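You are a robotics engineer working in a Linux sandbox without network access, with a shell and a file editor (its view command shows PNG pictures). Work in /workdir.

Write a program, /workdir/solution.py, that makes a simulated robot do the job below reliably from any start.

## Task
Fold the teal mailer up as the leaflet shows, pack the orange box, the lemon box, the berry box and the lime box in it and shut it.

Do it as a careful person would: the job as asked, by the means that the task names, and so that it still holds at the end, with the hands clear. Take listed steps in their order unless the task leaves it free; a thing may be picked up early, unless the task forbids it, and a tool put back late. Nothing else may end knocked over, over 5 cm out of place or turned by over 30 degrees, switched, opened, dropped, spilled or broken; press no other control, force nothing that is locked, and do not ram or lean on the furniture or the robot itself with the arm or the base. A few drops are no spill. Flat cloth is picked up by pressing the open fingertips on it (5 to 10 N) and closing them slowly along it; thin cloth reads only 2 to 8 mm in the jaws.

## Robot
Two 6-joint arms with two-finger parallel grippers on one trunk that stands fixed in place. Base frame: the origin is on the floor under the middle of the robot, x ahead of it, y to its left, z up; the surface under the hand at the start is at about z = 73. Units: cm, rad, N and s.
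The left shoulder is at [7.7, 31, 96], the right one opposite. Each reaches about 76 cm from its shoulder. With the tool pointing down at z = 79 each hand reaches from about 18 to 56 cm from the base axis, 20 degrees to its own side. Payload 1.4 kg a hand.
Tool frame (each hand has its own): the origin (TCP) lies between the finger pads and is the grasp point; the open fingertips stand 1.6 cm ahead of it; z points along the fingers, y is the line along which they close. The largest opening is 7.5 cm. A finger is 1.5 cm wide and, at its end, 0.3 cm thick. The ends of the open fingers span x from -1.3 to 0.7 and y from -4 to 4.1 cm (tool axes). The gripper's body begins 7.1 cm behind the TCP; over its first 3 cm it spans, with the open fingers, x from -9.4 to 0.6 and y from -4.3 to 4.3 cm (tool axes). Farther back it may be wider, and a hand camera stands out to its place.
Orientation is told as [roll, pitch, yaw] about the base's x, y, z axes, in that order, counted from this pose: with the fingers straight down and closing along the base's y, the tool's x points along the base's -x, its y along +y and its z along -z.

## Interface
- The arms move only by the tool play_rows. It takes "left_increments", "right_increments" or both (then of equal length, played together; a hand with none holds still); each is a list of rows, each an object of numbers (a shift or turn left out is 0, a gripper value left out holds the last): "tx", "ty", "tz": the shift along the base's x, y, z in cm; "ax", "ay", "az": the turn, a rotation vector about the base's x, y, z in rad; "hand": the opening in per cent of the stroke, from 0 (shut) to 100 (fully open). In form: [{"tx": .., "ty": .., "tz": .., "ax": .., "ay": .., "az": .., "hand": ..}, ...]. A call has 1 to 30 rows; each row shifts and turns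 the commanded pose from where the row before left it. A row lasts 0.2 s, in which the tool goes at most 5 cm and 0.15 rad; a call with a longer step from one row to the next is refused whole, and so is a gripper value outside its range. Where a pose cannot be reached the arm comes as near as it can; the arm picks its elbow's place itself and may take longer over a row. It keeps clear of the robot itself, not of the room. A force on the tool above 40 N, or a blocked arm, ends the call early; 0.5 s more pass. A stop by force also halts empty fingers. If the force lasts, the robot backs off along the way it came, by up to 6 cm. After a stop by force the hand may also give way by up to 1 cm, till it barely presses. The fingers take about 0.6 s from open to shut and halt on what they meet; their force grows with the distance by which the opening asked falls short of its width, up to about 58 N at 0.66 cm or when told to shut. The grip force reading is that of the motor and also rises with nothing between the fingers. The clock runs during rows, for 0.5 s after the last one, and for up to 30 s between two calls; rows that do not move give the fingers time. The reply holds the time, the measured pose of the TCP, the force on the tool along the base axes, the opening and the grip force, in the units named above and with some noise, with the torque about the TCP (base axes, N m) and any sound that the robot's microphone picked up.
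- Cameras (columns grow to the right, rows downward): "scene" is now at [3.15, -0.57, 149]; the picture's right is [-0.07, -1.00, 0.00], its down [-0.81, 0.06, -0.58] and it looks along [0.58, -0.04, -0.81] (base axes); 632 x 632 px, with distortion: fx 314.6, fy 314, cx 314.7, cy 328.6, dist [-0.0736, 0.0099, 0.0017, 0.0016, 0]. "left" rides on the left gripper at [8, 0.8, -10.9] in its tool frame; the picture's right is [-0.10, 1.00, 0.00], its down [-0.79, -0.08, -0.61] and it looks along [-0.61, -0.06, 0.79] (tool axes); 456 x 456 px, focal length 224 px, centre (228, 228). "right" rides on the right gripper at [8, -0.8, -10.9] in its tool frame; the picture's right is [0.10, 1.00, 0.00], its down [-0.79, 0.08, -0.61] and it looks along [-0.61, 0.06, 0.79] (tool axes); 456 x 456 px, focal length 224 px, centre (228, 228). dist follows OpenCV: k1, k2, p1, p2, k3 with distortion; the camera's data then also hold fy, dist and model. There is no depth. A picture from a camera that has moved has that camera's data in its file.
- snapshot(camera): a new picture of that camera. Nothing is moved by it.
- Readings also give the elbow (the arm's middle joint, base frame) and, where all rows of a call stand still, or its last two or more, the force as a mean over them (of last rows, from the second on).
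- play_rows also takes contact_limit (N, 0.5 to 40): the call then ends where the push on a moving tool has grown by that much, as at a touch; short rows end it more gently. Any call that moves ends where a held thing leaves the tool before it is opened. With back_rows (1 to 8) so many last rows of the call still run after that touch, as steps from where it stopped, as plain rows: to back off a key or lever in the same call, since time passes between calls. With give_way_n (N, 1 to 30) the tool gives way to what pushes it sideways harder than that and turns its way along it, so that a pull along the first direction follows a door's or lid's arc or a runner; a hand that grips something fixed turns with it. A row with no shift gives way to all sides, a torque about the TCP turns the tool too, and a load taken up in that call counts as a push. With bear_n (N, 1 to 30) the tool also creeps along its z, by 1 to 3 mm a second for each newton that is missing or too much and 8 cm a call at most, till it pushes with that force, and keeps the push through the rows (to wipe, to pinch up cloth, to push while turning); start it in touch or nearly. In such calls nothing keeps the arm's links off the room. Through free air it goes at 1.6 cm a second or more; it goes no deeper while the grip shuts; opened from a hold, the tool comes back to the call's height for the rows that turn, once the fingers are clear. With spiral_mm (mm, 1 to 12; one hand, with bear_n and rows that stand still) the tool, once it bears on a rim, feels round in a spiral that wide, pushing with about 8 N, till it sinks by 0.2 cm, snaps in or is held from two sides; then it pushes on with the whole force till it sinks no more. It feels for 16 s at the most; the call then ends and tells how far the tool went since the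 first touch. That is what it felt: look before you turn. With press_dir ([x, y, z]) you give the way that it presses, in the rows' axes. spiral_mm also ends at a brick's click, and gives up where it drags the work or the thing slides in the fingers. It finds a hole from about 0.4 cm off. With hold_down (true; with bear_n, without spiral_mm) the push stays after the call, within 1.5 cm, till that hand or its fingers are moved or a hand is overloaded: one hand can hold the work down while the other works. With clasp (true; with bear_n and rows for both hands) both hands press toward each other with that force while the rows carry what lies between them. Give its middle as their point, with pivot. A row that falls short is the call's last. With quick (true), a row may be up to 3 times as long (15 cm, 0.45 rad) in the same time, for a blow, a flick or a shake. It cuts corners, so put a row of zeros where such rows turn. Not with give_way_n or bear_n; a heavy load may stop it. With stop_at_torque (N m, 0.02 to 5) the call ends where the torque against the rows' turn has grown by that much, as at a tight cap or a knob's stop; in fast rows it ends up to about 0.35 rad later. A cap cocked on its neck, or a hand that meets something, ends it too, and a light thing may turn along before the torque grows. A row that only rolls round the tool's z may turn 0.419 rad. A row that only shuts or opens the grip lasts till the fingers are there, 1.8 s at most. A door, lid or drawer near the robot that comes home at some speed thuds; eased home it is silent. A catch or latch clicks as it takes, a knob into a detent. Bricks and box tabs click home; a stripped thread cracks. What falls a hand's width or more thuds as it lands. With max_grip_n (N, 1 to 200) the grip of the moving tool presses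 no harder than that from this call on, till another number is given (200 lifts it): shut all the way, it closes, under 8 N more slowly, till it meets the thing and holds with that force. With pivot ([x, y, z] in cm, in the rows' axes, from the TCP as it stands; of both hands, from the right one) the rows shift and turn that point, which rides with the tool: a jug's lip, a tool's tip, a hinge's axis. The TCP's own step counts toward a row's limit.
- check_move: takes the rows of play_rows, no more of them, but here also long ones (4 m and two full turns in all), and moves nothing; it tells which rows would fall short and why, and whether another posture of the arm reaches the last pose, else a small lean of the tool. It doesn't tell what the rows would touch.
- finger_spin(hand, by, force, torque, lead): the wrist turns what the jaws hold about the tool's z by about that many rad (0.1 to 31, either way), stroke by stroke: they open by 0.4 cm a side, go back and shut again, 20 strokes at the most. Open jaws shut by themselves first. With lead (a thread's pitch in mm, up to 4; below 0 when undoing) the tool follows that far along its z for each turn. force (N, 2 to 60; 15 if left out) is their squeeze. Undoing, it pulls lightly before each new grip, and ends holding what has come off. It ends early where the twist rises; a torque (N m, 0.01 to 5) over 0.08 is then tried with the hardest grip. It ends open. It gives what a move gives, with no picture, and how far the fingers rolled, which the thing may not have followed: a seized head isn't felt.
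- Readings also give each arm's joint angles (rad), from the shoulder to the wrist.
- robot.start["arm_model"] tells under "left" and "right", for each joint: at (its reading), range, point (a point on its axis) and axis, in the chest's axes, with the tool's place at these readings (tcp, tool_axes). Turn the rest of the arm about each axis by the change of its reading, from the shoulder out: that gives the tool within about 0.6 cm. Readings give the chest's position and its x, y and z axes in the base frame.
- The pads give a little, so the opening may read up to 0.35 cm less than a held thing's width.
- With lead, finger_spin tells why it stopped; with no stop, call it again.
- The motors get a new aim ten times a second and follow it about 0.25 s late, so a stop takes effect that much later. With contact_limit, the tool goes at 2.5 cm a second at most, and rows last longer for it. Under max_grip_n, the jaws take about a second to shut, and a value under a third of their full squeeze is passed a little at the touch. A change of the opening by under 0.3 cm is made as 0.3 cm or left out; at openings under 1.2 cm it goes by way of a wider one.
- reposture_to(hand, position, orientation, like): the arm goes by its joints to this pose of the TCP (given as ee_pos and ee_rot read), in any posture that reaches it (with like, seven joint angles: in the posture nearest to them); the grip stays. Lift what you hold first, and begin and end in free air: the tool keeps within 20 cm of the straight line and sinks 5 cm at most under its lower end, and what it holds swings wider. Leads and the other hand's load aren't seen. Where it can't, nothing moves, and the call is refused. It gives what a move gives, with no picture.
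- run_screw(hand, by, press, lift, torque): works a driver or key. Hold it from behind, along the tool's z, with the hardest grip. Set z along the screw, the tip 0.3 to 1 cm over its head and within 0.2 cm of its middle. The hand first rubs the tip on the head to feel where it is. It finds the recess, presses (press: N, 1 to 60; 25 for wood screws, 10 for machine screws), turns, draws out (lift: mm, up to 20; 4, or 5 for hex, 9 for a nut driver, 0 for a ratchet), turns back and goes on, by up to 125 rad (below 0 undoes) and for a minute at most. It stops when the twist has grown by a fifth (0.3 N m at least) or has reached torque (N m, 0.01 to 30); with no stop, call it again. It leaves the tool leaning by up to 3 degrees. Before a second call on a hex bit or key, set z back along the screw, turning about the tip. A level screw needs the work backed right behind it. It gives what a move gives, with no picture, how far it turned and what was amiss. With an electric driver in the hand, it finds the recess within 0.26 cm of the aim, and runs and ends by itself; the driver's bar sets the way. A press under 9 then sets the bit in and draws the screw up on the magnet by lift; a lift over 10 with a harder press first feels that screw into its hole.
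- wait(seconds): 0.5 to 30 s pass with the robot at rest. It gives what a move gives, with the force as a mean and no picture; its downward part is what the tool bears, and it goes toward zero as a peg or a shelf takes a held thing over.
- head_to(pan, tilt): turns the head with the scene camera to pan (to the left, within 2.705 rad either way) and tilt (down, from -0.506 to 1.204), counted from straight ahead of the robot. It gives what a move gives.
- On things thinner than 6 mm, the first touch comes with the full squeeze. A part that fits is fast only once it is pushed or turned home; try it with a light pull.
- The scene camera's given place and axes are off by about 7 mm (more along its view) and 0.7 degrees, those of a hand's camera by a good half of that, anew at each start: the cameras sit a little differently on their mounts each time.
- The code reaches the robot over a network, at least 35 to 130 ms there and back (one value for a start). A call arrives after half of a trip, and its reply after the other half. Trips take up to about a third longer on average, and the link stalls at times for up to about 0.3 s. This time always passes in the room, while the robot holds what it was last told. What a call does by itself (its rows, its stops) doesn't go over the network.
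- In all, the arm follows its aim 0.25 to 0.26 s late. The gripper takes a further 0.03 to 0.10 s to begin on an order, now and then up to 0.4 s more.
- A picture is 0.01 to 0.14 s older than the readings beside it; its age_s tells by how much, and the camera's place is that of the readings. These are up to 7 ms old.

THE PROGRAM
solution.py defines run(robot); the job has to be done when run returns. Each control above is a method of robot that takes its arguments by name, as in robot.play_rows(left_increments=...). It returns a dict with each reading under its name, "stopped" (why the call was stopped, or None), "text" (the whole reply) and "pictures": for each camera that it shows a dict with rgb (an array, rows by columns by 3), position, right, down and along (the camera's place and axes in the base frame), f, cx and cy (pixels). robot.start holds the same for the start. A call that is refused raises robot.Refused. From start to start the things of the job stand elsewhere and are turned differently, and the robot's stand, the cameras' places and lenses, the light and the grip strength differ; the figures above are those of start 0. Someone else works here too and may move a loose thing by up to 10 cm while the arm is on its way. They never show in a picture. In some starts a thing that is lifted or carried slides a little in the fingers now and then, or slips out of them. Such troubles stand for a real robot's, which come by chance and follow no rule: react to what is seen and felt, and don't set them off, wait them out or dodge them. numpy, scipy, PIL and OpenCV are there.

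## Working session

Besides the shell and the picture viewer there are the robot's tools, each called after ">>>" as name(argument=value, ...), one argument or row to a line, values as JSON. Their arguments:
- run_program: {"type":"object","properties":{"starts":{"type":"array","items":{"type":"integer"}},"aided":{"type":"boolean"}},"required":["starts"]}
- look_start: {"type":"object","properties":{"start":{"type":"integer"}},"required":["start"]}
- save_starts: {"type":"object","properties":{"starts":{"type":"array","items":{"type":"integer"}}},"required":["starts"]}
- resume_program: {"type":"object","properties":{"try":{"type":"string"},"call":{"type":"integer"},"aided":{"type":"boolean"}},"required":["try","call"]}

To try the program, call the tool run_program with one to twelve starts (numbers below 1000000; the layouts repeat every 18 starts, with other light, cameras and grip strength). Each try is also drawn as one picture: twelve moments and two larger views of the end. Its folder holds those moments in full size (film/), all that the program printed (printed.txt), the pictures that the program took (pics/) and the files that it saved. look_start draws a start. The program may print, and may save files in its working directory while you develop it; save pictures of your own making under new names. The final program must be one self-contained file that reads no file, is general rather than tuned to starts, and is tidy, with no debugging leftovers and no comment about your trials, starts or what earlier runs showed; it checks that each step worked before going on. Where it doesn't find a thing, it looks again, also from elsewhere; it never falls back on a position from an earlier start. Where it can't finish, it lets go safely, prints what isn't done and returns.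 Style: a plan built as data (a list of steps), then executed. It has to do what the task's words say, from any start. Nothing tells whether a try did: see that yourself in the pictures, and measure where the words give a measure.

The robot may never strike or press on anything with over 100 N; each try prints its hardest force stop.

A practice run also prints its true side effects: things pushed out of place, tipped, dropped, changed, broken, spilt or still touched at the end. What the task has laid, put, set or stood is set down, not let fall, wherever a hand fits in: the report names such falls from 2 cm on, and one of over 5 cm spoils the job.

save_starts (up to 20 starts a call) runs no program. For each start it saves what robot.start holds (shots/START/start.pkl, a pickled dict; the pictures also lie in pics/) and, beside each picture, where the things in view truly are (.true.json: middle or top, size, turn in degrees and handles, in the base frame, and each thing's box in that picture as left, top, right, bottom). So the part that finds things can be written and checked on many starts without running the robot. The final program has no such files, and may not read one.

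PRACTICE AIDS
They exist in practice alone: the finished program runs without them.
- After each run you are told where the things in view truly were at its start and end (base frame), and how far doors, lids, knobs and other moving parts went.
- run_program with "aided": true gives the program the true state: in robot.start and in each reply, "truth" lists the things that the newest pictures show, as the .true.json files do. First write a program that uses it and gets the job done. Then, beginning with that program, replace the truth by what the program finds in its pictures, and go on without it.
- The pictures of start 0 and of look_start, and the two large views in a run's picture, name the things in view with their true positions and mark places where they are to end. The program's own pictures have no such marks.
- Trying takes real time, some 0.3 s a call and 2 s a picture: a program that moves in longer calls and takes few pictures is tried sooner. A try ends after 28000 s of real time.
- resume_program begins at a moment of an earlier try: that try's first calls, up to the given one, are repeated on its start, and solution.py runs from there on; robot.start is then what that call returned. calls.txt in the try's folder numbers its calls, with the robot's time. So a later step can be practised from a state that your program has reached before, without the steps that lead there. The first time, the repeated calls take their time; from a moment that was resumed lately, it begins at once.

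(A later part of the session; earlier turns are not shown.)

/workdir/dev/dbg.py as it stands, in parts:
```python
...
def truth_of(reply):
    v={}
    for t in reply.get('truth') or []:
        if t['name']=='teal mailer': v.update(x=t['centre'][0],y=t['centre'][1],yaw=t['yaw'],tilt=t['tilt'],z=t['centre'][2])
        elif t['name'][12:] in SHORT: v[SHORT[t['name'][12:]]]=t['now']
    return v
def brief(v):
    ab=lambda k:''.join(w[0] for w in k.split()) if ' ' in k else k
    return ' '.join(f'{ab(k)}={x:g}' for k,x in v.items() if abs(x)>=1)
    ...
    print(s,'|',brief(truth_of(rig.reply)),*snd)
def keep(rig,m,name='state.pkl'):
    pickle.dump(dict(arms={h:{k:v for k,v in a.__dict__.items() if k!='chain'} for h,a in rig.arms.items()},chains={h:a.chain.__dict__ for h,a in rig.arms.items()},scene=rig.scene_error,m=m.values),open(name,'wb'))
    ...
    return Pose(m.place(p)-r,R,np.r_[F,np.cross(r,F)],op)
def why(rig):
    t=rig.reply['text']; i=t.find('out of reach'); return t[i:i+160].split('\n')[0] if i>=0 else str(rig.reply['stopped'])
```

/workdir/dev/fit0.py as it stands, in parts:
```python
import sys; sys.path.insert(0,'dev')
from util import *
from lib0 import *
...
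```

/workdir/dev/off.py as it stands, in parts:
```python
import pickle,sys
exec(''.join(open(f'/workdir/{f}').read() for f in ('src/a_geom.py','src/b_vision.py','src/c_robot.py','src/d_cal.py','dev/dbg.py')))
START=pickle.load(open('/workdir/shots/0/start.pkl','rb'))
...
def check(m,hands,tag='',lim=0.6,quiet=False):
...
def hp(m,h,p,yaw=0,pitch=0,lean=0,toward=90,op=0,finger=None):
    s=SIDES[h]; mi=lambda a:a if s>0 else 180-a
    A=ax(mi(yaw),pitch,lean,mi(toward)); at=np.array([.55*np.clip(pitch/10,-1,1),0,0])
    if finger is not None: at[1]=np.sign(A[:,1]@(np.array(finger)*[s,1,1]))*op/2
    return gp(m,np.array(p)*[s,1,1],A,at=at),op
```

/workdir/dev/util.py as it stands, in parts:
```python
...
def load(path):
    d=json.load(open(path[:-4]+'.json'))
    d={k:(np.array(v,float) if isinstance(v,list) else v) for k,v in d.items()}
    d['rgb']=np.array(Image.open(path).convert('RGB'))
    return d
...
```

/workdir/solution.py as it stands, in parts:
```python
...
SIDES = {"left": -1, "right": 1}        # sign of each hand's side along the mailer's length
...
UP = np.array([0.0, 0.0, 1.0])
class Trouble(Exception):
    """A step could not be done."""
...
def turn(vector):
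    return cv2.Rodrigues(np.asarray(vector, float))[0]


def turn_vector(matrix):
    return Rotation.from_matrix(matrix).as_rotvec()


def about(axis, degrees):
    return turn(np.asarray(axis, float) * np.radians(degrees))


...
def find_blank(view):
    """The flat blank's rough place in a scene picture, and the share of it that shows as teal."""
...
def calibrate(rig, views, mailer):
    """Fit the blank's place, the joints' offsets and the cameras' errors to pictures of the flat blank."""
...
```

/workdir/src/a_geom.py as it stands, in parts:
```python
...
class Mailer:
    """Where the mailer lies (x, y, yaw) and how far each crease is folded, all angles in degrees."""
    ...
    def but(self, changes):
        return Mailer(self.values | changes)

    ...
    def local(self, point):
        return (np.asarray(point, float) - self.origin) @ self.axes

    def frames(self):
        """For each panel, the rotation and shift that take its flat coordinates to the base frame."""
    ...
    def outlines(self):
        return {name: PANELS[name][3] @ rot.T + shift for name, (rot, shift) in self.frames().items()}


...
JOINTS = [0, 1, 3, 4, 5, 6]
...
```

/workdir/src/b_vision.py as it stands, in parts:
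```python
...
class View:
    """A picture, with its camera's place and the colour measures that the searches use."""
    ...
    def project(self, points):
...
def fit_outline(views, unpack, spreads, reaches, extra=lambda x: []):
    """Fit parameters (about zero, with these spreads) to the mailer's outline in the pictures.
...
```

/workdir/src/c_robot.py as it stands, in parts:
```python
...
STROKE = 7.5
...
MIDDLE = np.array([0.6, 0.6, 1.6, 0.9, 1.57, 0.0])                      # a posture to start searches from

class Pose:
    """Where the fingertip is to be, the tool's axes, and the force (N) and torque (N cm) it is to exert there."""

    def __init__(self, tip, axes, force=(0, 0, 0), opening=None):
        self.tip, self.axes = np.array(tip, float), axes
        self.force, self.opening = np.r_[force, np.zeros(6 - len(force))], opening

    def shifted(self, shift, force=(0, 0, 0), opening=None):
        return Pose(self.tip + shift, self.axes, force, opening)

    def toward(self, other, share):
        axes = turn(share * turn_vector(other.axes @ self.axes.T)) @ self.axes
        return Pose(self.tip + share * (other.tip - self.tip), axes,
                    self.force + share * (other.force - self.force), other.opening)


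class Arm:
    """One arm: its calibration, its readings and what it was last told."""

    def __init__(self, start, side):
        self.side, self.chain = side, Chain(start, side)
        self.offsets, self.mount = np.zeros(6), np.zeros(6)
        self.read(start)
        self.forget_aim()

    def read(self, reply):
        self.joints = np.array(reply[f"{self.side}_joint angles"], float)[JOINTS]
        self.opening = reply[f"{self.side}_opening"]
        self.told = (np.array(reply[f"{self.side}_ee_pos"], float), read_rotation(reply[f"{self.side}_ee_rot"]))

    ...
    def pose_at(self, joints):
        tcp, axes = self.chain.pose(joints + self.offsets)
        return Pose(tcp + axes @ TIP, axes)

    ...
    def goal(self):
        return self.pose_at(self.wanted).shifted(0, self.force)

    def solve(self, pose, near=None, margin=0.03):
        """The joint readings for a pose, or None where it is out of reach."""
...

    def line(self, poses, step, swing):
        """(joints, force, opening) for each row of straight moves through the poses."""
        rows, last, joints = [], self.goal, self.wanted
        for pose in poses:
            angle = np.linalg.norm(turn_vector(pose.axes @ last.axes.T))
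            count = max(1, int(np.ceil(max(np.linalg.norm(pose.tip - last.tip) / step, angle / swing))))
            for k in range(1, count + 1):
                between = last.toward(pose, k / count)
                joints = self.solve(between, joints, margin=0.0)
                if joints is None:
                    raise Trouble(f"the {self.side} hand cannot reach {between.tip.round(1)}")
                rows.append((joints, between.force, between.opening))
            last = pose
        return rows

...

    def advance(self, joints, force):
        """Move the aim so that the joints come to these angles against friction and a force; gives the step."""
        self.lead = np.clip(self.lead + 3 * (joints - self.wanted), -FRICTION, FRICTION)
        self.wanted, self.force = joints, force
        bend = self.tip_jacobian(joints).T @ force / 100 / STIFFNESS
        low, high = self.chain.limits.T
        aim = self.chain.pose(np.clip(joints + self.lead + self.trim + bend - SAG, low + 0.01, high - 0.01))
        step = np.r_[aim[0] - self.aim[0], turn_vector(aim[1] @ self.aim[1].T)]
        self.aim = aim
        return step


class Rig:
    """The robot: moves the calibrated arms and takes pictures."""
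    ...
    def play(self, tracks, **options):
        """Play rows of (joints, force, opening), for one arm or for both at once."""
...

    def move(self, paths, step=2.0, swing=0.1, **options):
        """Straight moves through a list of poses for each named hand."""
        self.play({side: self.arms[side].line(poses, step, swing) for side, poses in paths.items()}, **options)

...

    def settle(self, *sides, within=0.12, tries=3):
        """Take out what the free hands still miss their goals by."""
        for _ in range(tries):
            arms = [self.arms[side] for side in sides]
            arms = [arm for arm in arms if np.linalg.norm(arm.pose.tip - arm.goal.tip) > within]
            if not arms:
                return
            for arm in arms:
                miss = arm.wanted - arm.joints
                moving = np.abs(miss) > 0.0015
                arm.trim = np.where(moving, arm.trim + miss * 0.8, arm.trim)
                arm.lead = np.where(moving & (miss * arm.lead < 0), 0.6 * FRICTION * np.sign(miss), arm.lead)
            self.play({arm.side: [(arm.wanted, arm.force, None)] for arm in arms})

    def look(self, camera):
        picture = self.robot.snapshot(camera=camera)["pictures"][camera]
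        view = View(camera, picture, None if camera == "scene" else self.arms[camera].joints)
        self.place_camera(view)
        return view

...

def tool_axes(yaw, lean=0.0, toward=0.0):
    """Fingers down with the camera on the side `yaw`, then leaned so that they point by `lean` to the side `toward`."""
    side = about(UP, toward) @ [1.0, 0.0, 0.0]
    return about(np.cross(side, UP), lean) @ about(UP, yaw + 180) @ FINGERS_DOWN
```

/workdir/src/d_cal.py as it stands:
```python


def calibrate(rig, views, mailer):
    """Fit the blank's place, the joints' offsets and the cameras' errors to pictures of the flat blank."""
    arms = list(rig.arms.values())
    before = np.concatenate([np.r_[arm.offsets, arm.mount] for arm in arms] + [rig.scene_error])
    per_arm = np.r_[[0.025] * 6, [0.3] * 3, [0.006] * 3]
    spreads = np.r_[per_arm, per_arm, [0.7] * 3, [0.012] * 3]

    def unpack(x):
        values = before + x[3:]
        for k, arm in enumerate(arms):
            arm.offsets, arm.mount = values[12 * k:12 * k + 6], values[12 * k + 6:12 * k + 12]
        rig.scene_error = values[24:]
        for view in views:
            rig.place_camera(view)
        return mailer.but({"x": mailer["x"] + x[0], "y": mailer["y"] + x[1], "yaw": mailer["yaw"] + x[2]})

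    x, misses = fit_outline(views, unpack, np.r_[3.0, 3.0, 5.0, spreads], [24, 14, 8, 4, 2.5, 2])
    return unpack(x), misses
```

```bash
cd /workdir && cat > /tmp/r.py <<'E'
exec(open('/workdir/dev/off.py').read())
def on(m,mm,panel,p,off=0.4):
    r,sh=mm.frames()[panel]; return m.local(r@[p[0],p[1],-off]+sh)
for x0 in (38,41):
  m=Mailer({'x':x0,'y':0,'yaw':-90}); print('x0',x0)
  H=hp(m,'left',(16,0,.16),0,35,0,op=7.5)
  for th in (30,60,90,118):
    mm=m.but({'front':40,'back':th,'lid':10}); p=on(m,mm,'lid',[7,15],.7)
    check(mm,{'left':H,'right':hp(m,'right',p,-90,0,70,170)},f'push {th} {p.round(1)}',lim=0.3)
  for th in (30,60,90,118):
    mm=m.but({'front':th,'back':86}); p=on(m,mm,'front',[3,-8.9])
    check(mm,{'left':H,'right':hp(m,'right',p,0,35,22)},f'front {th} {p.round(1)}',lim=0.3)
  if x0>38: break
  for o in ((0,48,0,90),(-90,0,50,180),(-90,15,50,180),(-60,35,25,180)):
    for th in (-10,45,90,117):
      mm=m.but({'front':86,'back':86,'right back ear':th}); p=on(m,mm,'right back ear',[11.3,7.4],.5)
      check(mm,{'left':H,'right':hp(m,'right',p,*o)},f'back ear {o} {th} {p.round(1)}',lim=0.5)
  for o in ((0,35,0,90),(0,40,15,90),(-90,0,50,180)):
    for th in (-10,45,90,117):
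      mm=m.but({'front':86,'back':86,'right back ear':87,'right front ear':th}); p=on(m,mm,'right front ear',[11.3,-7.4],.5)
      check(mm,{'left':H,'right':hp(m,'right',p,*o)},f'front ear {o} {th} {p.round(1)}',lim=0.5)
E
python /tmp/r.py
```

```text
x0 38
push 30 [ 7.  13.6  5.3] r.fing-rw 0.0
push 60 [7.  9.8 9. ] r.fing-rw 0.0
push 90 [ 7.   4.7 10.2] l.fing-lw 0.3; r.fing-rw 0.0
push 118 [ 7.  -0.1  9. ] r.fing-rw 0.0
front 30 [ 3.  -8.6  1.7] l.fing-lw 0.3
front 60 [ 3.  -7.2  3.4] l.fing-lw 0.3
front 90 [ 3.  -5.3  4.1] l.fing-lw 0.3
front 118 [ 3.  -3.4  3.8] l.fing-lw 0.3
back ear (0, 48, 0, 90) -10 [11.2  6.1  2.5] l.fing-lw 0.3; r.fing-rbe 0.5; r.fing-rw 0.1
back ear (0, 48, 0, 90) 45 [10.7  3.1  2.7] l.fing-lw 0.3; r.fing-rw 0.0
back ear (0, 48, 0, 90) 90 [8.6 1.8 2.8] l.fing-lw 0.3; r.body-rw 0.1
back ear (0, 48, 0, 90) 117 [7.  1.9 2.8] l.fing-lw 0.3; r.body-tuck 0.2; r.body-rw 0.0
back ear (-90, 0, 50, 180) -10 [11.2  6.1  2.5] l.fing-lw 0.3; r.fing-rbe 0.5
back ear (-90, 0, 50, 180) 45 [10.7  3.1  2.7] l.fing-lw 0.3
back ear (-90, 0, 50, 180) 90 [8.6 1.8 2.8] l.fing-lw 0.3
back ear (-90, 0, 50, 180) 117 [7.  1.9 2.8] l.fing-lw 0.3; r.body-rw 0.0; r.fing-rw 0.0
back ear (-90, 15, 50, 180) -10 [11.2  6.1  2.5] l.fing-lw 0.3; r.fing-rbe 0.4
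back ear (-90, 15, 50, 180) 45 [10.7  3.1  2.7] l.fing-lw 0.3
back ear (-90, 15, 50, 180) 90 [8.6 1.8 2.8] l.fing-lw 0.3
back ear (-90, 15, 50, 180) 117 [7.  1.9 2.8] l.fing-lw 0.3; r.body-rw 0.2; r.fing-rw 0.0
back ear (-60, 35, 25, 180) -10 [11.2  6.1  2.5] l.fing-lw 0.3
back ear (-60, 35, 25, 180) 45 [10.7  3.1  2.7] l.fing-lw 0.3
back ear (-60, 35, 25, 180) 90 [8.6 1.8 2.8] l.fing-lw 0.3
back ear (-60, 35, 25, 180) 117 [7.  1.9 2.8] l.fing-lw 0.3; r.fing-rw 0.0
front ear (0, 35, 0, 90) -10 [11.2 -6.1  2.5] l.fing-lw 0.3
front ear (0, 35, 0, 90) 45 [10.7 -3.1  2.7] l.fing-lw 0.3
front ear (0, 35, 0, 90) 90 [ 8.6 -1.8  2.8] l.fing-lw 0.3
front ear (0, 35, 0, 90) 117 [ 7.  -1.9  2.8] l.fing-lw 0.3
front ear (0, 40, 15, 90) -10 [11.2 -6.1  2.5] l.fing-lw 0.3
front ear (0, 40, 15, 90) 45 [10.7 -3.1  2.7] l.fing-lw 0.3
front ear (0, 40, 15, 90) 90 [ 8.6 -1.8  2.8] l.fing-lw 0.3; r.fing-rfe 0.4
front ear (0, 40, 15, 90) 117 [ 7.  -1.9  2.8] l.fing-lw 0.3; r.fing-rfe 0.2
front ear (-90, 0, 50, 180) -10 [11.2 -6.1  2.5] l.fing-lw 0.3; r.fing-rfe 0.5
front ear (-90, 0, 50, 180) 45 [10.7 -3.1  2.7] l.fing-lw 0.3
front ear (-90, 0, 50, 180) 90 [ 8.6 -1.8  2.8] l.fing-lw 0.3
front ear (-90, 0, 50, 180) 117 [ 7.  -1.9  2.8] l.fing-lw 0.3; r.body-rw 0.1; r.fing-rw 0.1
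x0 41
push 30 [ 7.  13.6  5.3] r.fing-rw 0.0
push 60 [7.  9.8 9. ] r.fing-rw 0.0
push 90 [ 7.   4.7 10.2] l.fing-lw 0.3; r.fing-rw 0.0
push 118 [ 7.  -0.1  9. ] r.fing-rw 0.0
front 30 [ 3.  -8.6  1.7] l.fing-lw 0.3
front 60 [ 3.  -7.2  3.4] l.fing-lw 0.3
front 90 [ 3.  -5.3  4.1] l.fing-lw 0.3
front 118 [ 3.  -3.4  3.8] l.fing-lw 0.3
```

```bash
cd /workdir && python - <<'E'
s=open('src/c_robot.py').read()
a=s.index('class Pose:'); b=s.index('class Arm:')
s=s[:a]+'''class Pose:
    """Where the fingertip is to be, the tool's axes, and the force (N) and torque (N cm) it is to exert there.

    pace is the way (cm) per row on the straight line to this pose; with None the joints swing straight there.
    """

    def __init__(self, tip, axes, force=(0, 0, 0), opening=None, pace=2.0):
        self.tip, self.axes, self.opening, self.pace = np.array(tip, float), axes, opening, pace
        self.force = np.r_[force, np.zeros(6 - len(force))]

    def shifted(self, shift, force=(0, 0, 0), opening=None, pace=2.0):
        return Pose(self.tip + shift, self.axes, force, opening, pace)

    def toward(self, other, share):
        axes = turn(share * turn_vector(other.axes @ self.axes.T)) @ self.axes
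        return Pose(self.tip + share * (other.tip - self.tip), axes,
                    self.force + share * (other.force - self.force), other.opening)

    def rows_to(self, other, pace):
        """How many rows the way to another pose takes."""
        angle = np.linalg.norm(turn_vector(other.axes @ self.axes.T))
        return max(np.linalg.norm(other.tip - self.tip) / pace, angle / min(0.13, 0.04 + 0.045 * pace),
                   np.linalg.norm(other.force[:3] - self.force[:3]) / 8)


'''+s[b:]
a=s.index('    def line(self'); b=s.index('    def advance(')
s=s[:a]+'''    def track(self, poses):
        """(joints, force, opening) for each row of the way through the poses."""
        rows, last, joints = [], self.goal, self.wanted
        for pose in poses:
            if pose.pace is None:
                first, joints = joints, self.reach(pose)
                way = [self.pose_at(first + k / 8 * (joints - first)) for k in range(9)]
                count = 1 + int(8 * max(a.rows_to(b, 4.0) for a, b in zip(way, way[1:])))
                rows += [(first + k / count * (joints - first), pose.force, pose.opening) for k in range(1, count + 1)]
            else:
                count = 1 + int(last.rows_to(pose, pose.pace))
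                for k in range(1, count + 1):
                    between = last.toward(pose, k / count)
                    joints = self.reach(between, joints)
                    rows.append((joints, between.force, between.opening))
            last = pose
        return rows

    def reach(self, pose, near=None):
        joints = self.solve(pose, near, margin=0.0)
        if joints is None:
            raise Trouble(f"the {self.side} hand cannot reach {pose.tip.round(1)}")
        return joints

'''+s[b:]
a=s.index('    def move(self, paths'); b=s.index('    def settle(')
s=s[:a]+'''    def move(self, side, *poses, **options):
        self.move_both({side: poses}, **options)

    def move_both(self, paths, **options):
        for side, poses in paths.items():
            if poses[0].pace is None:
                self.arms[side].trim = np.zeros(6)
        self.play({side: self.arms[side].track(poses) for side, poses in paths.items()}, **options)

'''+s[b:]
a=s.index('def tool_axes(')
s=s[:a]+'''def tool_axes(yaw, pitch=0.0, lean=0.0, toward=0.0):
    """Fingers down with the camera on the side `yaw`, that side dipped by `pitch`, then leaned to point `toward`."""
    side = about(UP, toward) @ [1.0, 0.0, 0.0]
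    return about(np.cross(side, UP), lean) @ about(UP, yaw) @ about([0, 1, 0], pitch) @ np.diag([1.0, -1.0, -1.0])


class Stance:
    """A way to hold a hand at the mailer. Places and angles are written for the right hand, mirrored for the left."""

    def __init__(self, mailer, side, yaw=0.0, pitch=0.0, lean=0.0, toward=90.0):
        sign, axes = SIDES[side], tool_axes(yaw, pitch, lean, toward)
        self.origin, self.frame = mailer.origin, mailer.axes * [sign, 1, 1]
        self.axes = self.frame @ axes * [1, sign, 1]
        self.corner = 0.55 * np.clip(pitch / 10, -1, 1) * self.axes[:, 0]      # the fingertip's lower corner
        self.across = -self.frame @ axes[:, 1]

    def at(self, point, force=(0, 0, 0), opening=None, pace=2.0, finger=0.0):
        """The pose with the fingertip, or a finger that far along the jaws' line, at a point (u, v, height)."""
        lever, force = self.corner + finger * self.across, self.frame @ np.asarray(force, float)
        return Pose(self.origin + self.frame @ np.asarray(point, float) - lever, self.axes,
                    np.r_[force, np.cross(lever, force)], opening, pace)
'''
open('src/c_robot.py','w').write(s)

s=open('dev/dbg.py').read()
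a=s.index('def keep(')
s=s[:a]+'''def why(rig):
    t=rig.reply['text']; i=t.find('out of reach'); return t[i:i+160].split('\\n')[0] if i>=0 else str(rig.reply['stopped'])
def tr(rig,*keys):
    t=truth_of(rig.reply); return ' '.join('%g'%t.get(k,np.nan) for k in keys)
class Counting:
    def __init__(s,robot,n): s.robot,s.n,s.start,s.Refused=robot,n,robot.start,robot.Refused
    def __getattr__(s,k):
        f=getattr(s.robot,k)
        def g(**kw):
            s.n+=1; r=f(**kw)
            for key,v in r.items():
                if ('sound' in key or 'hear' in key or 'micro' in key) and v: print('   SOUND',v)
            return r
        return g
import io,base64
class _P(pickle.Pickler):
    def persistent_id(s,o):
        if isinstance(o,type) and globals().get(o.__name__) is o and o.__module__ not in sys.modules or isinstance(o,type) and o.__name__ in('Job','DevJob','Rig','Arm','Chain','Mailer','Pose','View','Stance','Box','Table'): return o.__name__
import sys
def flat(o):
    if type(o).__name__ in('Job','DevJob','Rig','Arm','Chain','Mailer','Pose','Stance','Box','Table'): return ('@',type(o).__name__,{k:flat(v) for k,v in o.__dict__.items() if k not in('robot','reply','views')})
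    if isinstance(o,dict): return {k:flat(v) for k,v in o.items()}
    if isinstance(o,list): return [flat(v) for v in o]
    return o
def unflat(o):
    if isinstance(o,tuple) and len(o)==3 and isinstance(o[0],str) and o[0]=='@':
        x=object.__new__(globals()[o[1]]); x.__dict__.update({k:unflat(v) for k,v in o[2].items()}); return x
    if isinstance(o,dict): return {k:unflat(v) for k,v in o.items()}
    if isinstance(o,list): return [unflat(v) for v in o]
    return o
def drive(robot,cls,plan,stop=None):
    ck=pickle.loads(base64.b64decode(CK)) if CK else None
    robot=Counting(robot,ck['n'] if ck else 0)
    if ck: job=unflat(ck['job']); job.rig.robot=robot; job.rig.reply=robot.start; first=ck['k']
    else: job=cls(robot); first=0
    for k,step in list(enumerate(plan))[first:stop]:
        pickle.dump(dict(n=robot.n,k=k,job=flat(job)),open(f'ck{k}.pkl','wb'))
        print(f"[{k} call {robot.n} t{job.rig.reply['time_s']:.0f}]",*step)
        try: getattr(job,step[0])(*step[1:])
        except Trouble as e:
            print('TROUBLE',e,why(job.rig)); break
    else:
        k=len(plan[:stop]); pickle.dump(dict(n=robot.n,k=k,job=flat(job)),open(f'ck{k}.pkl','wb')); print(f'[{k} call {robot.n}] end')
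    return job
'''
a=s.index('class _P('); b=s.index('import sys\ndef flat')
s=s[:a]+s[b:]
open('dev/dbg.py','w').write(s)
E
cat > dev/mk.sh <<'E'
#!/bin/sh
# mk.sh experiment [run step]
cd /workdir
cat src/[a-y]_*.py dev/dbg.py > solution.py
python - "$2" "$3" >> solution.py <<'P'
import sys,base64,glob,pickle
if sys.argv[1]:
    f=glob.glob(f'runs/{int(sys.argv[1]):03d}_*/ck{sys.argv[2]}.pkl')[0]; b=open(f,'rb').read()
    print('CK=',repr(base64.b64encode(b).decode())); print(f,'call',pickle.loads(b)['n'],file=sys.stderr)
else: print('CK=None')
P
cat "$1" >> solution.py
python -m py_compile solution.py
E
cat > src/e_job.py <<'E'


# ---------------------------------------------------------------- the job

OTHER = {"left": "right", "right": "left"}
SPRING = 28.0           # degrees that a crease springs back by


def outside(mailer, side, panel, u, v, clear=0.4):
    """A point off a panel's outer face and the direction into that face, as the hand on that side sees them."""
    rot, shift = mailer.frames()[panel]
    mirror = np.array([SIDES[side], 1, 1])
    point = mailer.local(rot @ (np.array([u, v, -clear]) * mirror) + shift)
    return point * mirror, rot[:, 2] @ mailer.axes * mirror


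class Job:
    def __init__(self, robot):
        self.rig = Rig(robot)
        self.mailer = None

    def note(self, *what):
        pass

    def rest_pose(self, side):
        return Pose([26, -26 * SIDES[side], 90], tool_axes(-110 * SIDES[side]), opening=0, pace=None)

    def rest(self, *sides):
        self.rig.move_both({side: [self.rest_pose(side)] for side in sides})

    def pinch_up(self, side, panel, u, edge, pitch, clear):
        """Prise a flat wall up: one finger stands on the card, the other carries the wall's edge round it."""
        rig, arm, way = self.rig, self.rig.arms[side], np.sign(edge)
        level = Stance(self.mailer, side, 0, pitch, -1.2, 90 * way)
        middle = np.array([u, edge + way * (clear - STROKE / 2), 0.1])
        rig.move(side, level.at(middle + 6 * UP, opening=STROKE, pace=None), level.at(middle + 0.7 * UP))
        rig.settle(side)
        gap = STROKE - clear - 0.6
        rig.move(side, level.at(middle, -2 * UP, pace=0.3), level.at(middle, -6 * UP),
                 level.at(middle, -6 * UP, gap), level.at(middle, -6 * UP), level.at(middle, -24 * UP))
        self.note("closed", panel)
        rig.move(side, level.at(middle, -24 * UP, 0), max_grip_n=9)
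        self.note("squeezed", panel)
        half = way * (arm.opening + 0.3) / 2
        anchor = middle - [0, half, 0]
        path = []
        for roll in range(0, 54, 2):
            pose = Stance(self.mailer, side, 0, pitch, roll, 90 * way).at(anchor, -18 * UP, finger=-half)
            if arm.solve(pose, margin=0.1) is None:
                break
            path.append(pose)
        for k in range(0, len(path), 5):
            rig.move(side, *path[k:k + 5])
            self.note("rolled", panel)
        back = path[len(path) // 2].axes
        rig.move(side, path[-1].shifted(0, path[-1].force, STROKE), path[-1].shifted(0, path[-1].force),
                 path[-1].shifted(0.5 * UP), Pose(path[-1].tip + 6 * UP, back), max_grip_n=200)
        self.note("let go", panel)
E
cat > dev/job.py <<'E'
class DevJob(Job):
    def note(self,tag,*keys):
        s=''
        for h,a in self.rig.arms.items():
            p=self.mailer.local(a.pose.tip)
            if abs(p[0])<22 and p[1]>-11: s+=' %s(%.1f %.1f %.1f|%.1f %.1f %.1f o%.1f g%.0f)'%(h[0].upper(),*p,*((a.pose.tip-a.goal.tip)@self.mailer.axes),a.opening,self.rig.reply[h+'_gripper_force'])
        t=truth_of(self.rig.reply)
        print('  ',tag,s,tr(self.rig,*keys) if keys else brief(t))
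    def survey(self):
        rig=self.rig; self.rest(*SIDES)
        sv=rig.look('scene'); m,sc=find_blank(sv); views=[sv]
        for h in SIDES:
            for u,v,z,*st in ((0,0,17,-90,0,0,0),(5,12,12,-90,0,10,0),(3,2,10,0,0,0,0),(10,0,12,30,20,0,0),(6,-3,11,-120,0,25,180)):
                p=Stance(m,h,*st).at([u,v,z],pace=None)
                if rig.arms[h].solve(p) is None: print('skip',h,u,v); continue
                rig.move(h,p); views.append(rig.look(h))
            self.rest(h)
        m,mi=calibrate(rig,views,m); self.mailer=m; rig.look('scene'); t=truth_of(rig.reply)
        print('cal',[(len(k),round(float(np.median(abs(k))),2)) for k in mi],brief(m.values)[:60],'truth',brief(t))
        self.gauge=(m['yaw']-t['yaw'],np.array([t['x'],t['y'],0]),np.array([m['x'],m['y'],0]))
    def see(self,snap=True):
        if snap: self.rig.look('scene')
        t=truth_of(self.rig.reply); g=self.gauge
        if 'x' in t:
            p=about(UP,g[0])@(np.array([t['x'],t['y'],0])-g[1])+g[2]; t.update(x=p[0],y=p[1],yaw=t['yaw']+g[0])
        self.mailer=self.mailer.but({k:v for k,v in t.items() if k not in('z','tilt')}); print('   see',brief(truth_of(self.rig.reply)))
    def drag(self,x,y):
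        m=self.mailer; goal=dict(x=x,y=y,yaw=-90); paths={h:[] for h in SIDES}
        def P(h,t,z,f=0,pace=2.0):
            n=m.but({k:m[k]+t*(goal[k]-m[k]) for k in goal}); q=Stance(n,h,0,30).at([11,0,z],(0,0,-f),0,pace); return q
        self.rig.move_both({h:[P(h,0,8,pace=None)] for h in SIDES})
        self.rig.move_both({h:[P(h,0,1),P(h,0,0.1,1,0.4),P(h,0,0.1,8)] for h in SIDES})
        self.rig.move_both({h:[P(h,t,0.1,8) for t in np.linspace(0,1,15)] for h in SIDES})
        self.rig.move_both({h:[P(h,1,0.1,0),P(h,1,8)] for h in SIDES})
        self.rest(*SIDES); self.see()
PLAN=[('survey',),('drag',38,0),('pinch_up','right','front',3,-9.9,36,0.5),('rest','right'),('see',),('pinch_up','right','back',9.5,9.64,18,0.9),('rest','right'),('see',)]
def run(robot): drive(robot,DevJob,PLAN)
E
sh dev/mk.sh dev/job.py
```

```text
(no output)
```

>>> run_program(
  starts=[5],
  aided=true,
)

```text
start 5: the program ran to its end; ended at 101 s after 46 calls; force stops 0; side effects: sampler right side is still touched; picture: runs/013_start5/film.png
truly, at the start (base frame, cm): teal mailer middle [37.2, 0.6, 73.1], turned -57.0 degrees; orange box middle [46.4, 32.7, 73.9], turned 145.0 degrees; teal mailer inside top [37.6, 0.8, 73.2], turned -57.0 degrees; lemon box middle [54.5, -17.8, 73.9], turned -93.0 degrees; berry box middle [61.9, 18.7, 73.9], turned -51.0 degrees; lime box middle [52.3, -29.8, 73.9], turned 125.0 degrees; teal mailer left outer wall middle [31.4, 9.7, 73.1], turned to -0.0 degrees (shut 90.0, open 0.0); teal mailer left wall top middle [29.9, 12.0, 73.1], turned to -0.0 degrees (shut 90.0, open 0.0); teal mailer left inner wall middle [28.5, 14.3, 73.1], turned to -0.0 degrees (shut 90.0, open 0.0); teal mailer left back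 ear middle [37.9, 13.1, 73.1], turned to 0.0 degrees (shut 90.0, open 0.0); teal mailer left front ear middle [25.7, 5.3, 73.1], turned to -0.0 degrees (shut 90.0, open 0.0); teal mailer back wall middle [43.5, 4.6, 73.1], turned to -0.0 degrees (shut 90.0, open 0.0); teal mailer front wall middle [31.0, -3.3, 73.1], turned to 0.0 degrees (shut 90.0, open 0.0); teal mailer left lid wing middle [44.7, 16.4, 73.1], turned to 0.0 degrees (shut 90.0, open 0.0); flask cup middle [47.5, -60.0, 89.6], turned -90.0 degrees; teal mailer lid middle [49.6, 8.5, 73.1], turned to -0.0 degrees (shut 90.0, open 0.0)
truly, at the end (base frame, cm): teal mailer middle [37.3, -0.4, 73.2], turned -67.0 degrees; orange box middle [46.4, 32.7, 73.9], turned 145.0 degrees; teal mailer inside top [37.7, -0.3, 73.3], turned -67.0 degrees; lemon box middle [54.5, -17.8, 73.9], turned -93.0 degrees; berry box middle [61.9, 18.7, 73.9], turned -51.0 degrees; lime box middle [52.3, -29.8, 73.9], turned 125.0 degrees; teal mailer right outer wall middle [41.5, -10.4, 73.2], turned to 0.0 degrees (shut 90.0, open 0.0); teal mailer right back ear middle [47.9, -7.0, 73.2], turned to 0.4 degrees (shut 90.0, open 0.0); teal mailer right wall top middle [42.6, -12.9, 73.2], turned to 0.6 degrees (shut 90.0, open 0.0); teal mailer right inner wall middle [43.6, -15.3, 73.2], turned to -0.0 degrees (shut 90.0, open 0.0); teal mailer back wall middle [44.2, 2.5, 73.2], turned to 4.4 degrees (shut 90.0, open 0.0); teal mailer right front ear middle [34.6, -12.6, 73.5], turned to 1.2 degrees (shut 90.0, open 0.0); teal mailer right lid wing middle [54.6, -3.2, 73.5], turned to 0.1 degrees (shut 90.0, open 0.0); teal mailer front wall middle [30.6, -3.3, 73.5], turned to 3.1 degrees (shut 90.0, open 0.0);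 teal mailer lid middle [50.9, 5.3, 73.5], turned to -1.6 degrees (shut 90.0, open 0.0); teal mailer left back ear middle [40.1, 11.7, 73.2], turned to 0.0 degrees (shut 90.0, open 0.0)
truly, parts that move: teal mailer left outer wall turns from 90 (shut) to 0 (open) degrees: -0 at the start, -0.1 to 0.2 on the way, 0 at the end; teal mailer left wall top turns from 90 (shut) to 0 (open) degrees: -0 at the start, -0 to 0.9 on the way, 0.7 at the end; teal mailer left inner wall turns from 90 (shut) to 0 (open) degrees: -0 at the start, -0 to -0 on the way, -0 at the end; teal mailer left back ear turns from 90 (shut) to 0 (open) degrees: 0 at the start, 0 to 0 on the way, 0 at the end; teal mailer left front ear turns from 90 (shut) to 0 (open) degrees: -0 at the start, -0 to -0 on the way, 0 at the end; teal mailer back wall turns from 90 (shut) to 0 (open) degrees: -0 at the start, -0 to 21 on the way, 4.4 at the end; teal mailer front wall turns from 90 (shut) to 0 (open) degrees: 0 at the start, 0 to 13.1 on the way, 3.1 at the end; teal mailer left lid wing turns from 90 (shut) to 0 (open) degrees: 0 at the start, 0 to 0 on the way, 0 at the end
[0 call 0 t0] survey
skip right 5 12
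skip right 10 0
cal [(245, 0.07), (186, 0.53), (138, 0.44), (123, 0.51), (119, 0.51), (179, 0.27), (204, 0.16), (153, 0.28), (177, 0.28)] x=38.4007 yaw=-56.9747 truth x=37.2 yaw=-57 z=73.1
[1 call 21 t35] drag 38 0
   see x=37.4 yaw=-68 z=73.1
[2 call 27 t58] pinch_up right front 3 -9.9 36 0.5
   closed  R(3.0 -7.3 -0.2|0.5 -0.6 -0.6 o6.4 g0) 0.1
   squeezed  R(2.9 -7.3 -0.2|0.4 -0.6 -0.6 o6.3 g10) 0
   rolled  R(2.8 -6.7 0.9|0.3 -0.1 0.0 o6.2 g8) 13.1
   rolled  R(2.9 -5.4 1.0|0.3 0.9 -0.4 o3.5 g0) 3
   rolled  R(3.0 -4.5 0.6|0.5 1.7 -1.3 o0.6 g0) 3
   rolled  R(3.0 -4.2 0.4|0.5 1.7 -1.8 o0.0 g6) 3
   let go  R(2.6 -5.8 7.9|0.1 0.1 -0.3 o7.5 g0) 3
[3 call 35 t79] rest right
[4 call 36 t81] see
   see x=36.7 yaw=-68 z=73.1 front=3
[5 call 37 t81] pinch_up right back 9.5 9.64 18 0.9
   closed  R(9.1 6.7 -0.1|0.1 -0.1 -0.4 o6.0 g2) 0
   squeezed  R(9.1 6.7 -0.2|0.1 -0.1 -0.5 o5.7 g6) 0
   rolled  R(9.0 7.2 0.8|0.0 0.5 0.1 o5.5 g10) 10.7
   rolled  R(8.9 6.8 1.1|-0.0 0.2 -0.1 o5.5 g6) 21
   rolled  R(9.0 6.0 1.1|0.0 -0.4 -0.6 o3.8 g0) 4.2
TROUBLE a move was cut short: stopped in row 5 (right hand): the arm was blocked (hand on something outside); the commanded pose is now the measured one stopped in row 5 (right hand): the arm was blocked (hand on something outside); the commanded pose is now the measured one
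```

```bash
cd /workdir && cat >> dev/off.py <<'E'
import json,glob
from PIL import Image
def loadpic(path):
    d=json.load(open(path[:-4]+'.json')); d['rgb']=np.array(Image.open(path).convert('RGB')); return d
def loadview(path,start,arms,near=None):
    cam=path[:-4].split('_')[-1]; pic=loadpic(path); v=View(cam,pic)
    if cam!='scene':
        p0=start['pictures'][cam]; v0=View(cam,p0); a=arms[cam]
        t,R=a.chain.pose(np.array(start[f'{cam}_joint angles'])[JOINTS])
        Rm=R.T@v0.axes; pm=R.T@(v0.position-t)
        Rt=v.axes@Rm.T; v.joints,miss=a.chain.solve(v.position-Rt@pm,Rt,MIDDLE)
    return v
def overlay(v,m,sc=1):
    im=cv2.resize(v.rgb,None,fx=sc,fy=sc,interpolation=cv2.INTER_CUBIC)
    for O in m.outlines().values():
        D=np.vstack([np.linspace(a,b,8) for a,b in zip(O,np.roll(O,-1,0))])
        if ((D-v.position)@v.axes[:,2]).min()>1: cv2.polylines(im,[np.round(((v.project(D)+.5)*sc-.5)*16).astype(np.int32)],True,(255,0,0),1,cv2.LINE_AA,4)
    return im
class Fake:
    def __init__(s,start): s.start=start
E
cat > /tmp/c.py <<'E'
exec(open('/workdir/dev/off.py').read())
S=pickle.load(open('shots/5/start.pkl','rb')); rig=Rig(Fake(S))
fs=sorted(glob.glob('runs/013_start5/pics/0*.png')); fs=[f for f in fs if 1<=int(f.split('/')[-1][:3])<=20]; print([f[-13:] for f in fs])
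views=[loadview(f,S,rig.arms) for f in fs]
m,sc=find_blank(views[0]); t=time.time(); m,mi=calibrate(rig,views,m); print(time.time()-t,brief(m.values))
for h,a in rig.arms.items(): print(h,np.degrees(a.offsets).round(1),a.mount[:3].round(2),np.degrees(a.mount[3:]).round(2))
print(rig.scene_error.round(3))
ims=[overlay(v,m) for v in views[1:]]
cv2.imwrite('/tmp/g.png',np.vstack([np.hstack([i[:330] for i in ims[:4]]),np.hstack([i[:330] for i in ims[4:8]])])[...,::-1])
T=Mailer({'x':37.2,'y':.6,'yaw':-57})
for v,k in zip(views,mi):
    p0,R0=v.position.copy(),v.axes.copy()
    def un(x):
        v.position,v.axes=p0+x[:3],turn(x[3:])@R0; return m
    x,mm=fit_outline([v],un,np.r_[[1.]*3,[.05]*3],[4,2.5,2])
    print(v.camera,len(k),np.median(abs(k)).round(2),'free:',np.median(abs(mm[0])).round(2),x[:3].round(2),np.degrees(x[3:]).round(2))
E
python /tmp/c.py
```

```text
['002_scene.png', '/004_left.png', '/007_left.png', '/009_left.png', '/012_left.png', '/014_left.png', '018_right.png']
8.004941463470459 x=38.1038 yaw=-57.5621
left [ 0.3 -0.4  0.2 -2.8 -0.2  1.5] [ 0.73 -0.07 -0.1 ] [ 0.09 -0.71 -0.05]
right [-0.7  0.3  0.1 -1.7 -0.5  0. ] [ 0.18 -0.06  0.19] [-0.05 -0.09  0.02]
[ 0.523  0.065 -0.304  0.014 -0.01   0.009]Traceback (most recent call last):
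  File "/tmp/c.py", line 9, in <module>
    cv2.imwrite('/tmp/g.png',np.vstack([np.hstack([i[:330] for i in ims[:4]]),np.hstack([i[:330] for i in ims[4:8]])])[...,::-1])
                             ~~~~~~~~~^^^^^^^^^^^^^^^^^^^^^^^^^^^^^^^^^^^^^^^^^^^^^^^^^^^^^^^^^^^^^^^^^^^^^^^^^^^^^^^^
    return _nx.concatenate(arrs, 0, dtype=dtype, casting=casting)
           ~~~~~~~~~~~~~~~^^^^^^^^^^^^^^^^^^^^^^^^^^^^^^^^^^^^^^^
ValueError: all the input array dimensions except for the concatenation axis must match exactly, but along dimension 1, the array at index 0 has size 1824 and the array at index 1 has size 912
```

View /tmp/g.png

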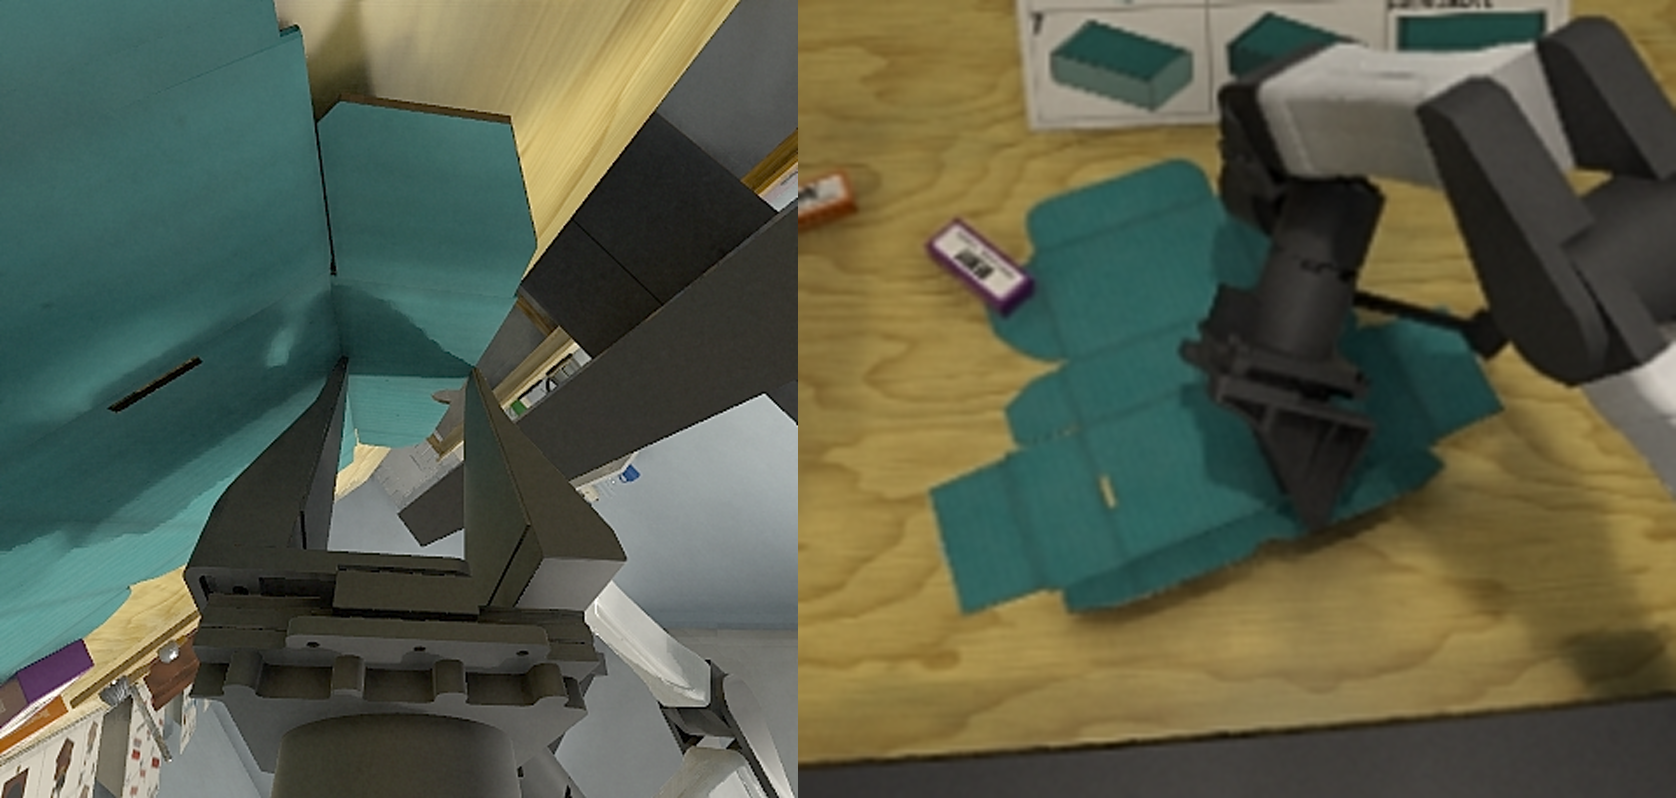

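```bash
cd /workdir && tail -n 3 runs/013_start5/calls.txt; ls runs/013_start5/pics | grep png | tr '\n' ' '; sed -i 's/<=20\]/<=23]/' /tmp/c.py && python /tmp/c.py
```

```text
44 97.3 s play_rows
45 98.9 s play_rows
46 101.2 s play_rows
000_left.png 000_right.png 000_scene.png 002_scene.png 004_left.png 007_left.png 009_left.png 012_left.png 014_left.png 018_right.png 021_right.png 023_right.png 026_scene.png 033_scene.png 047_scene.png ['002_scene.png', '/004_left.png', '/007_left.png', '/009_left.png', '/012_left.png', '/014_left.png', '018_right.png', '021_right.png', '023_right.png']
10.34002947807312 x=38.4011 yaw=-56.9602
left [-0.2 -0.4  0.1 -2.8 -0.1  1.6] [ 0.73 -0.06 -0.1 ] [ 0.09 -0.7  -0.06]
right [-1.5  0.4 -1.2 -0.4 -0.6 -1.3] [-0.2   0.46  0.72] [-0.28 -0.31 -0.2 ]
[ 0.728  0.092 -0.365  0.013 -0.011  0.019]
scene 245 0.07 free: 0.06 [ 0.09 -0.39  0.  ] [0.23 0.05 0.1 ]
left 187 0.53 free: 0.16 [ 0.18  0.07 -0.07] [0.   0.05 0.28]
left 138 0.45 free: 0.18 [-0.08  0.02 -0.03] [-0.23 -0.2   0.2 ]
left 123 0.49 free: 0.09 [ 0.05 -0.53  0.1 ] [1.02 0.15 0.48]
left 118 0.53 free: 0.08 [-0.05 -0.58  0.61] [ 1.3  -0.08 -0.  ]
left 180 0.27 free: 0.09 [-0.11  0.2  -0.02] [-0.22 -0.15 -0.28]
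right 204 0.16 free: 0.12 [-0.13  0.09 -0.02] [-0.1  -0.19 -0.12]
right 153 0.28 free: 0.17 [-0.04  0.1   0.02] [-0.17  0.04 -0.27]
right 177 0.29 free: 0.12 [0.03 0.18 0.17] [-0.39 -0.1   0.27]
```

View /tmp/g.png

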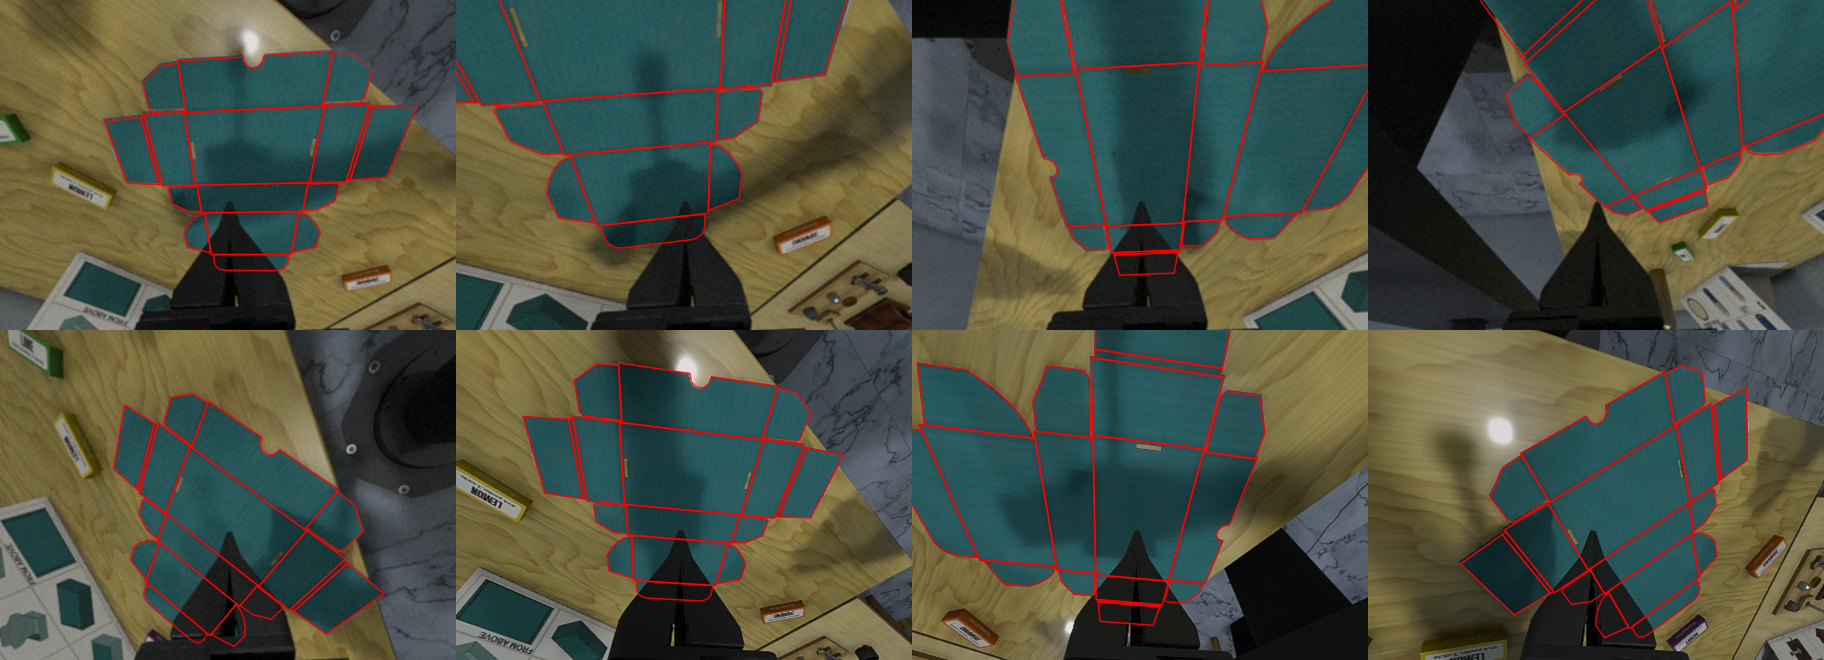

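```bash
cd /workdir && cat > dev/e7.py <<'E'
def run(robot):
    rig=Rig(robot); job=Job(robot); rig=job.rig; job.rest(*SIDES)
    sv=rig.look('scene'); m,sc=find_blank(sv); rng=np.random.default_rng(1); D=[]
    for h in SIDES:
        a=rig.arms[h]
        def snap(tag,prev):
            r=robot.snapshot(camera=h); D.append(dict(h=h,tag=tag,q=a.joints.copy(),prev=prev,F=a.force.copy(),read=np.r_[rig.reply[h+'_contact_force'],rig.reply[h+'_wrist_torque']],op=a.opening,pic=r['pictures'][h],truth=truth_of(r)))
        rig.move(h,Stance(m,h,-90).at([5,0,16],pace=None))
        for i in range(22):
            while 1:
                st=Stance(m,h,rng.uniform(-130,30),rng.uniform(-5,35),rng.uniform(0,35),rng.uniform(0,360))
                p=st.at([rng.uniform(-2,12),rng.uniform(-3,10),rng.uniform(9,16)],opening=7.5*(i%2),pace=None); q=a.solve(p,margin=.15)
                if q is not None and (p.tip-19*p.axes[:,2])[0]>24 and (p.tip-p.axes@[-8,0,12.5])[2]>84 and (p.tip-p.axes@[-8,0,12.5])[0]>21: break
            prev=a.joints.copy(); rig.move(h,p); snap('free',prev)
        for yaw,pitch,lean,tw in((0,0,0,0),(0,20,0,0),(-70,0,20,180)):
            st=Stance(m,h,yaw,pitch,lean,tw); P=np.array([3,0,0.])
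            rig.move(h,st.at(P+8*UP,opening=0,pace=None)); prev=a.joints.copy(); rig.move(h,st.at(P+2*UP)); snap('above',prev)
            prev=a.joints.copy(); rig.move(h,st.at(P+.5*UP),st.at(P-.3*UP,-2*UP,pace=.3)); snap('touch',prev)
            for f in (10,25): prev=a.joints.copy(); rig.move(h,st.at(P,-f*UP)); snap(f'load{f}',prev)
            rig.move(h,st.at(P),st.at(P+10*UP))
        job.rest(h)
    pickle.dump(D,open('data.pkl','wb'))
E
sh dev/mk.sh dev/e7.py
```

```text
(no output)
```

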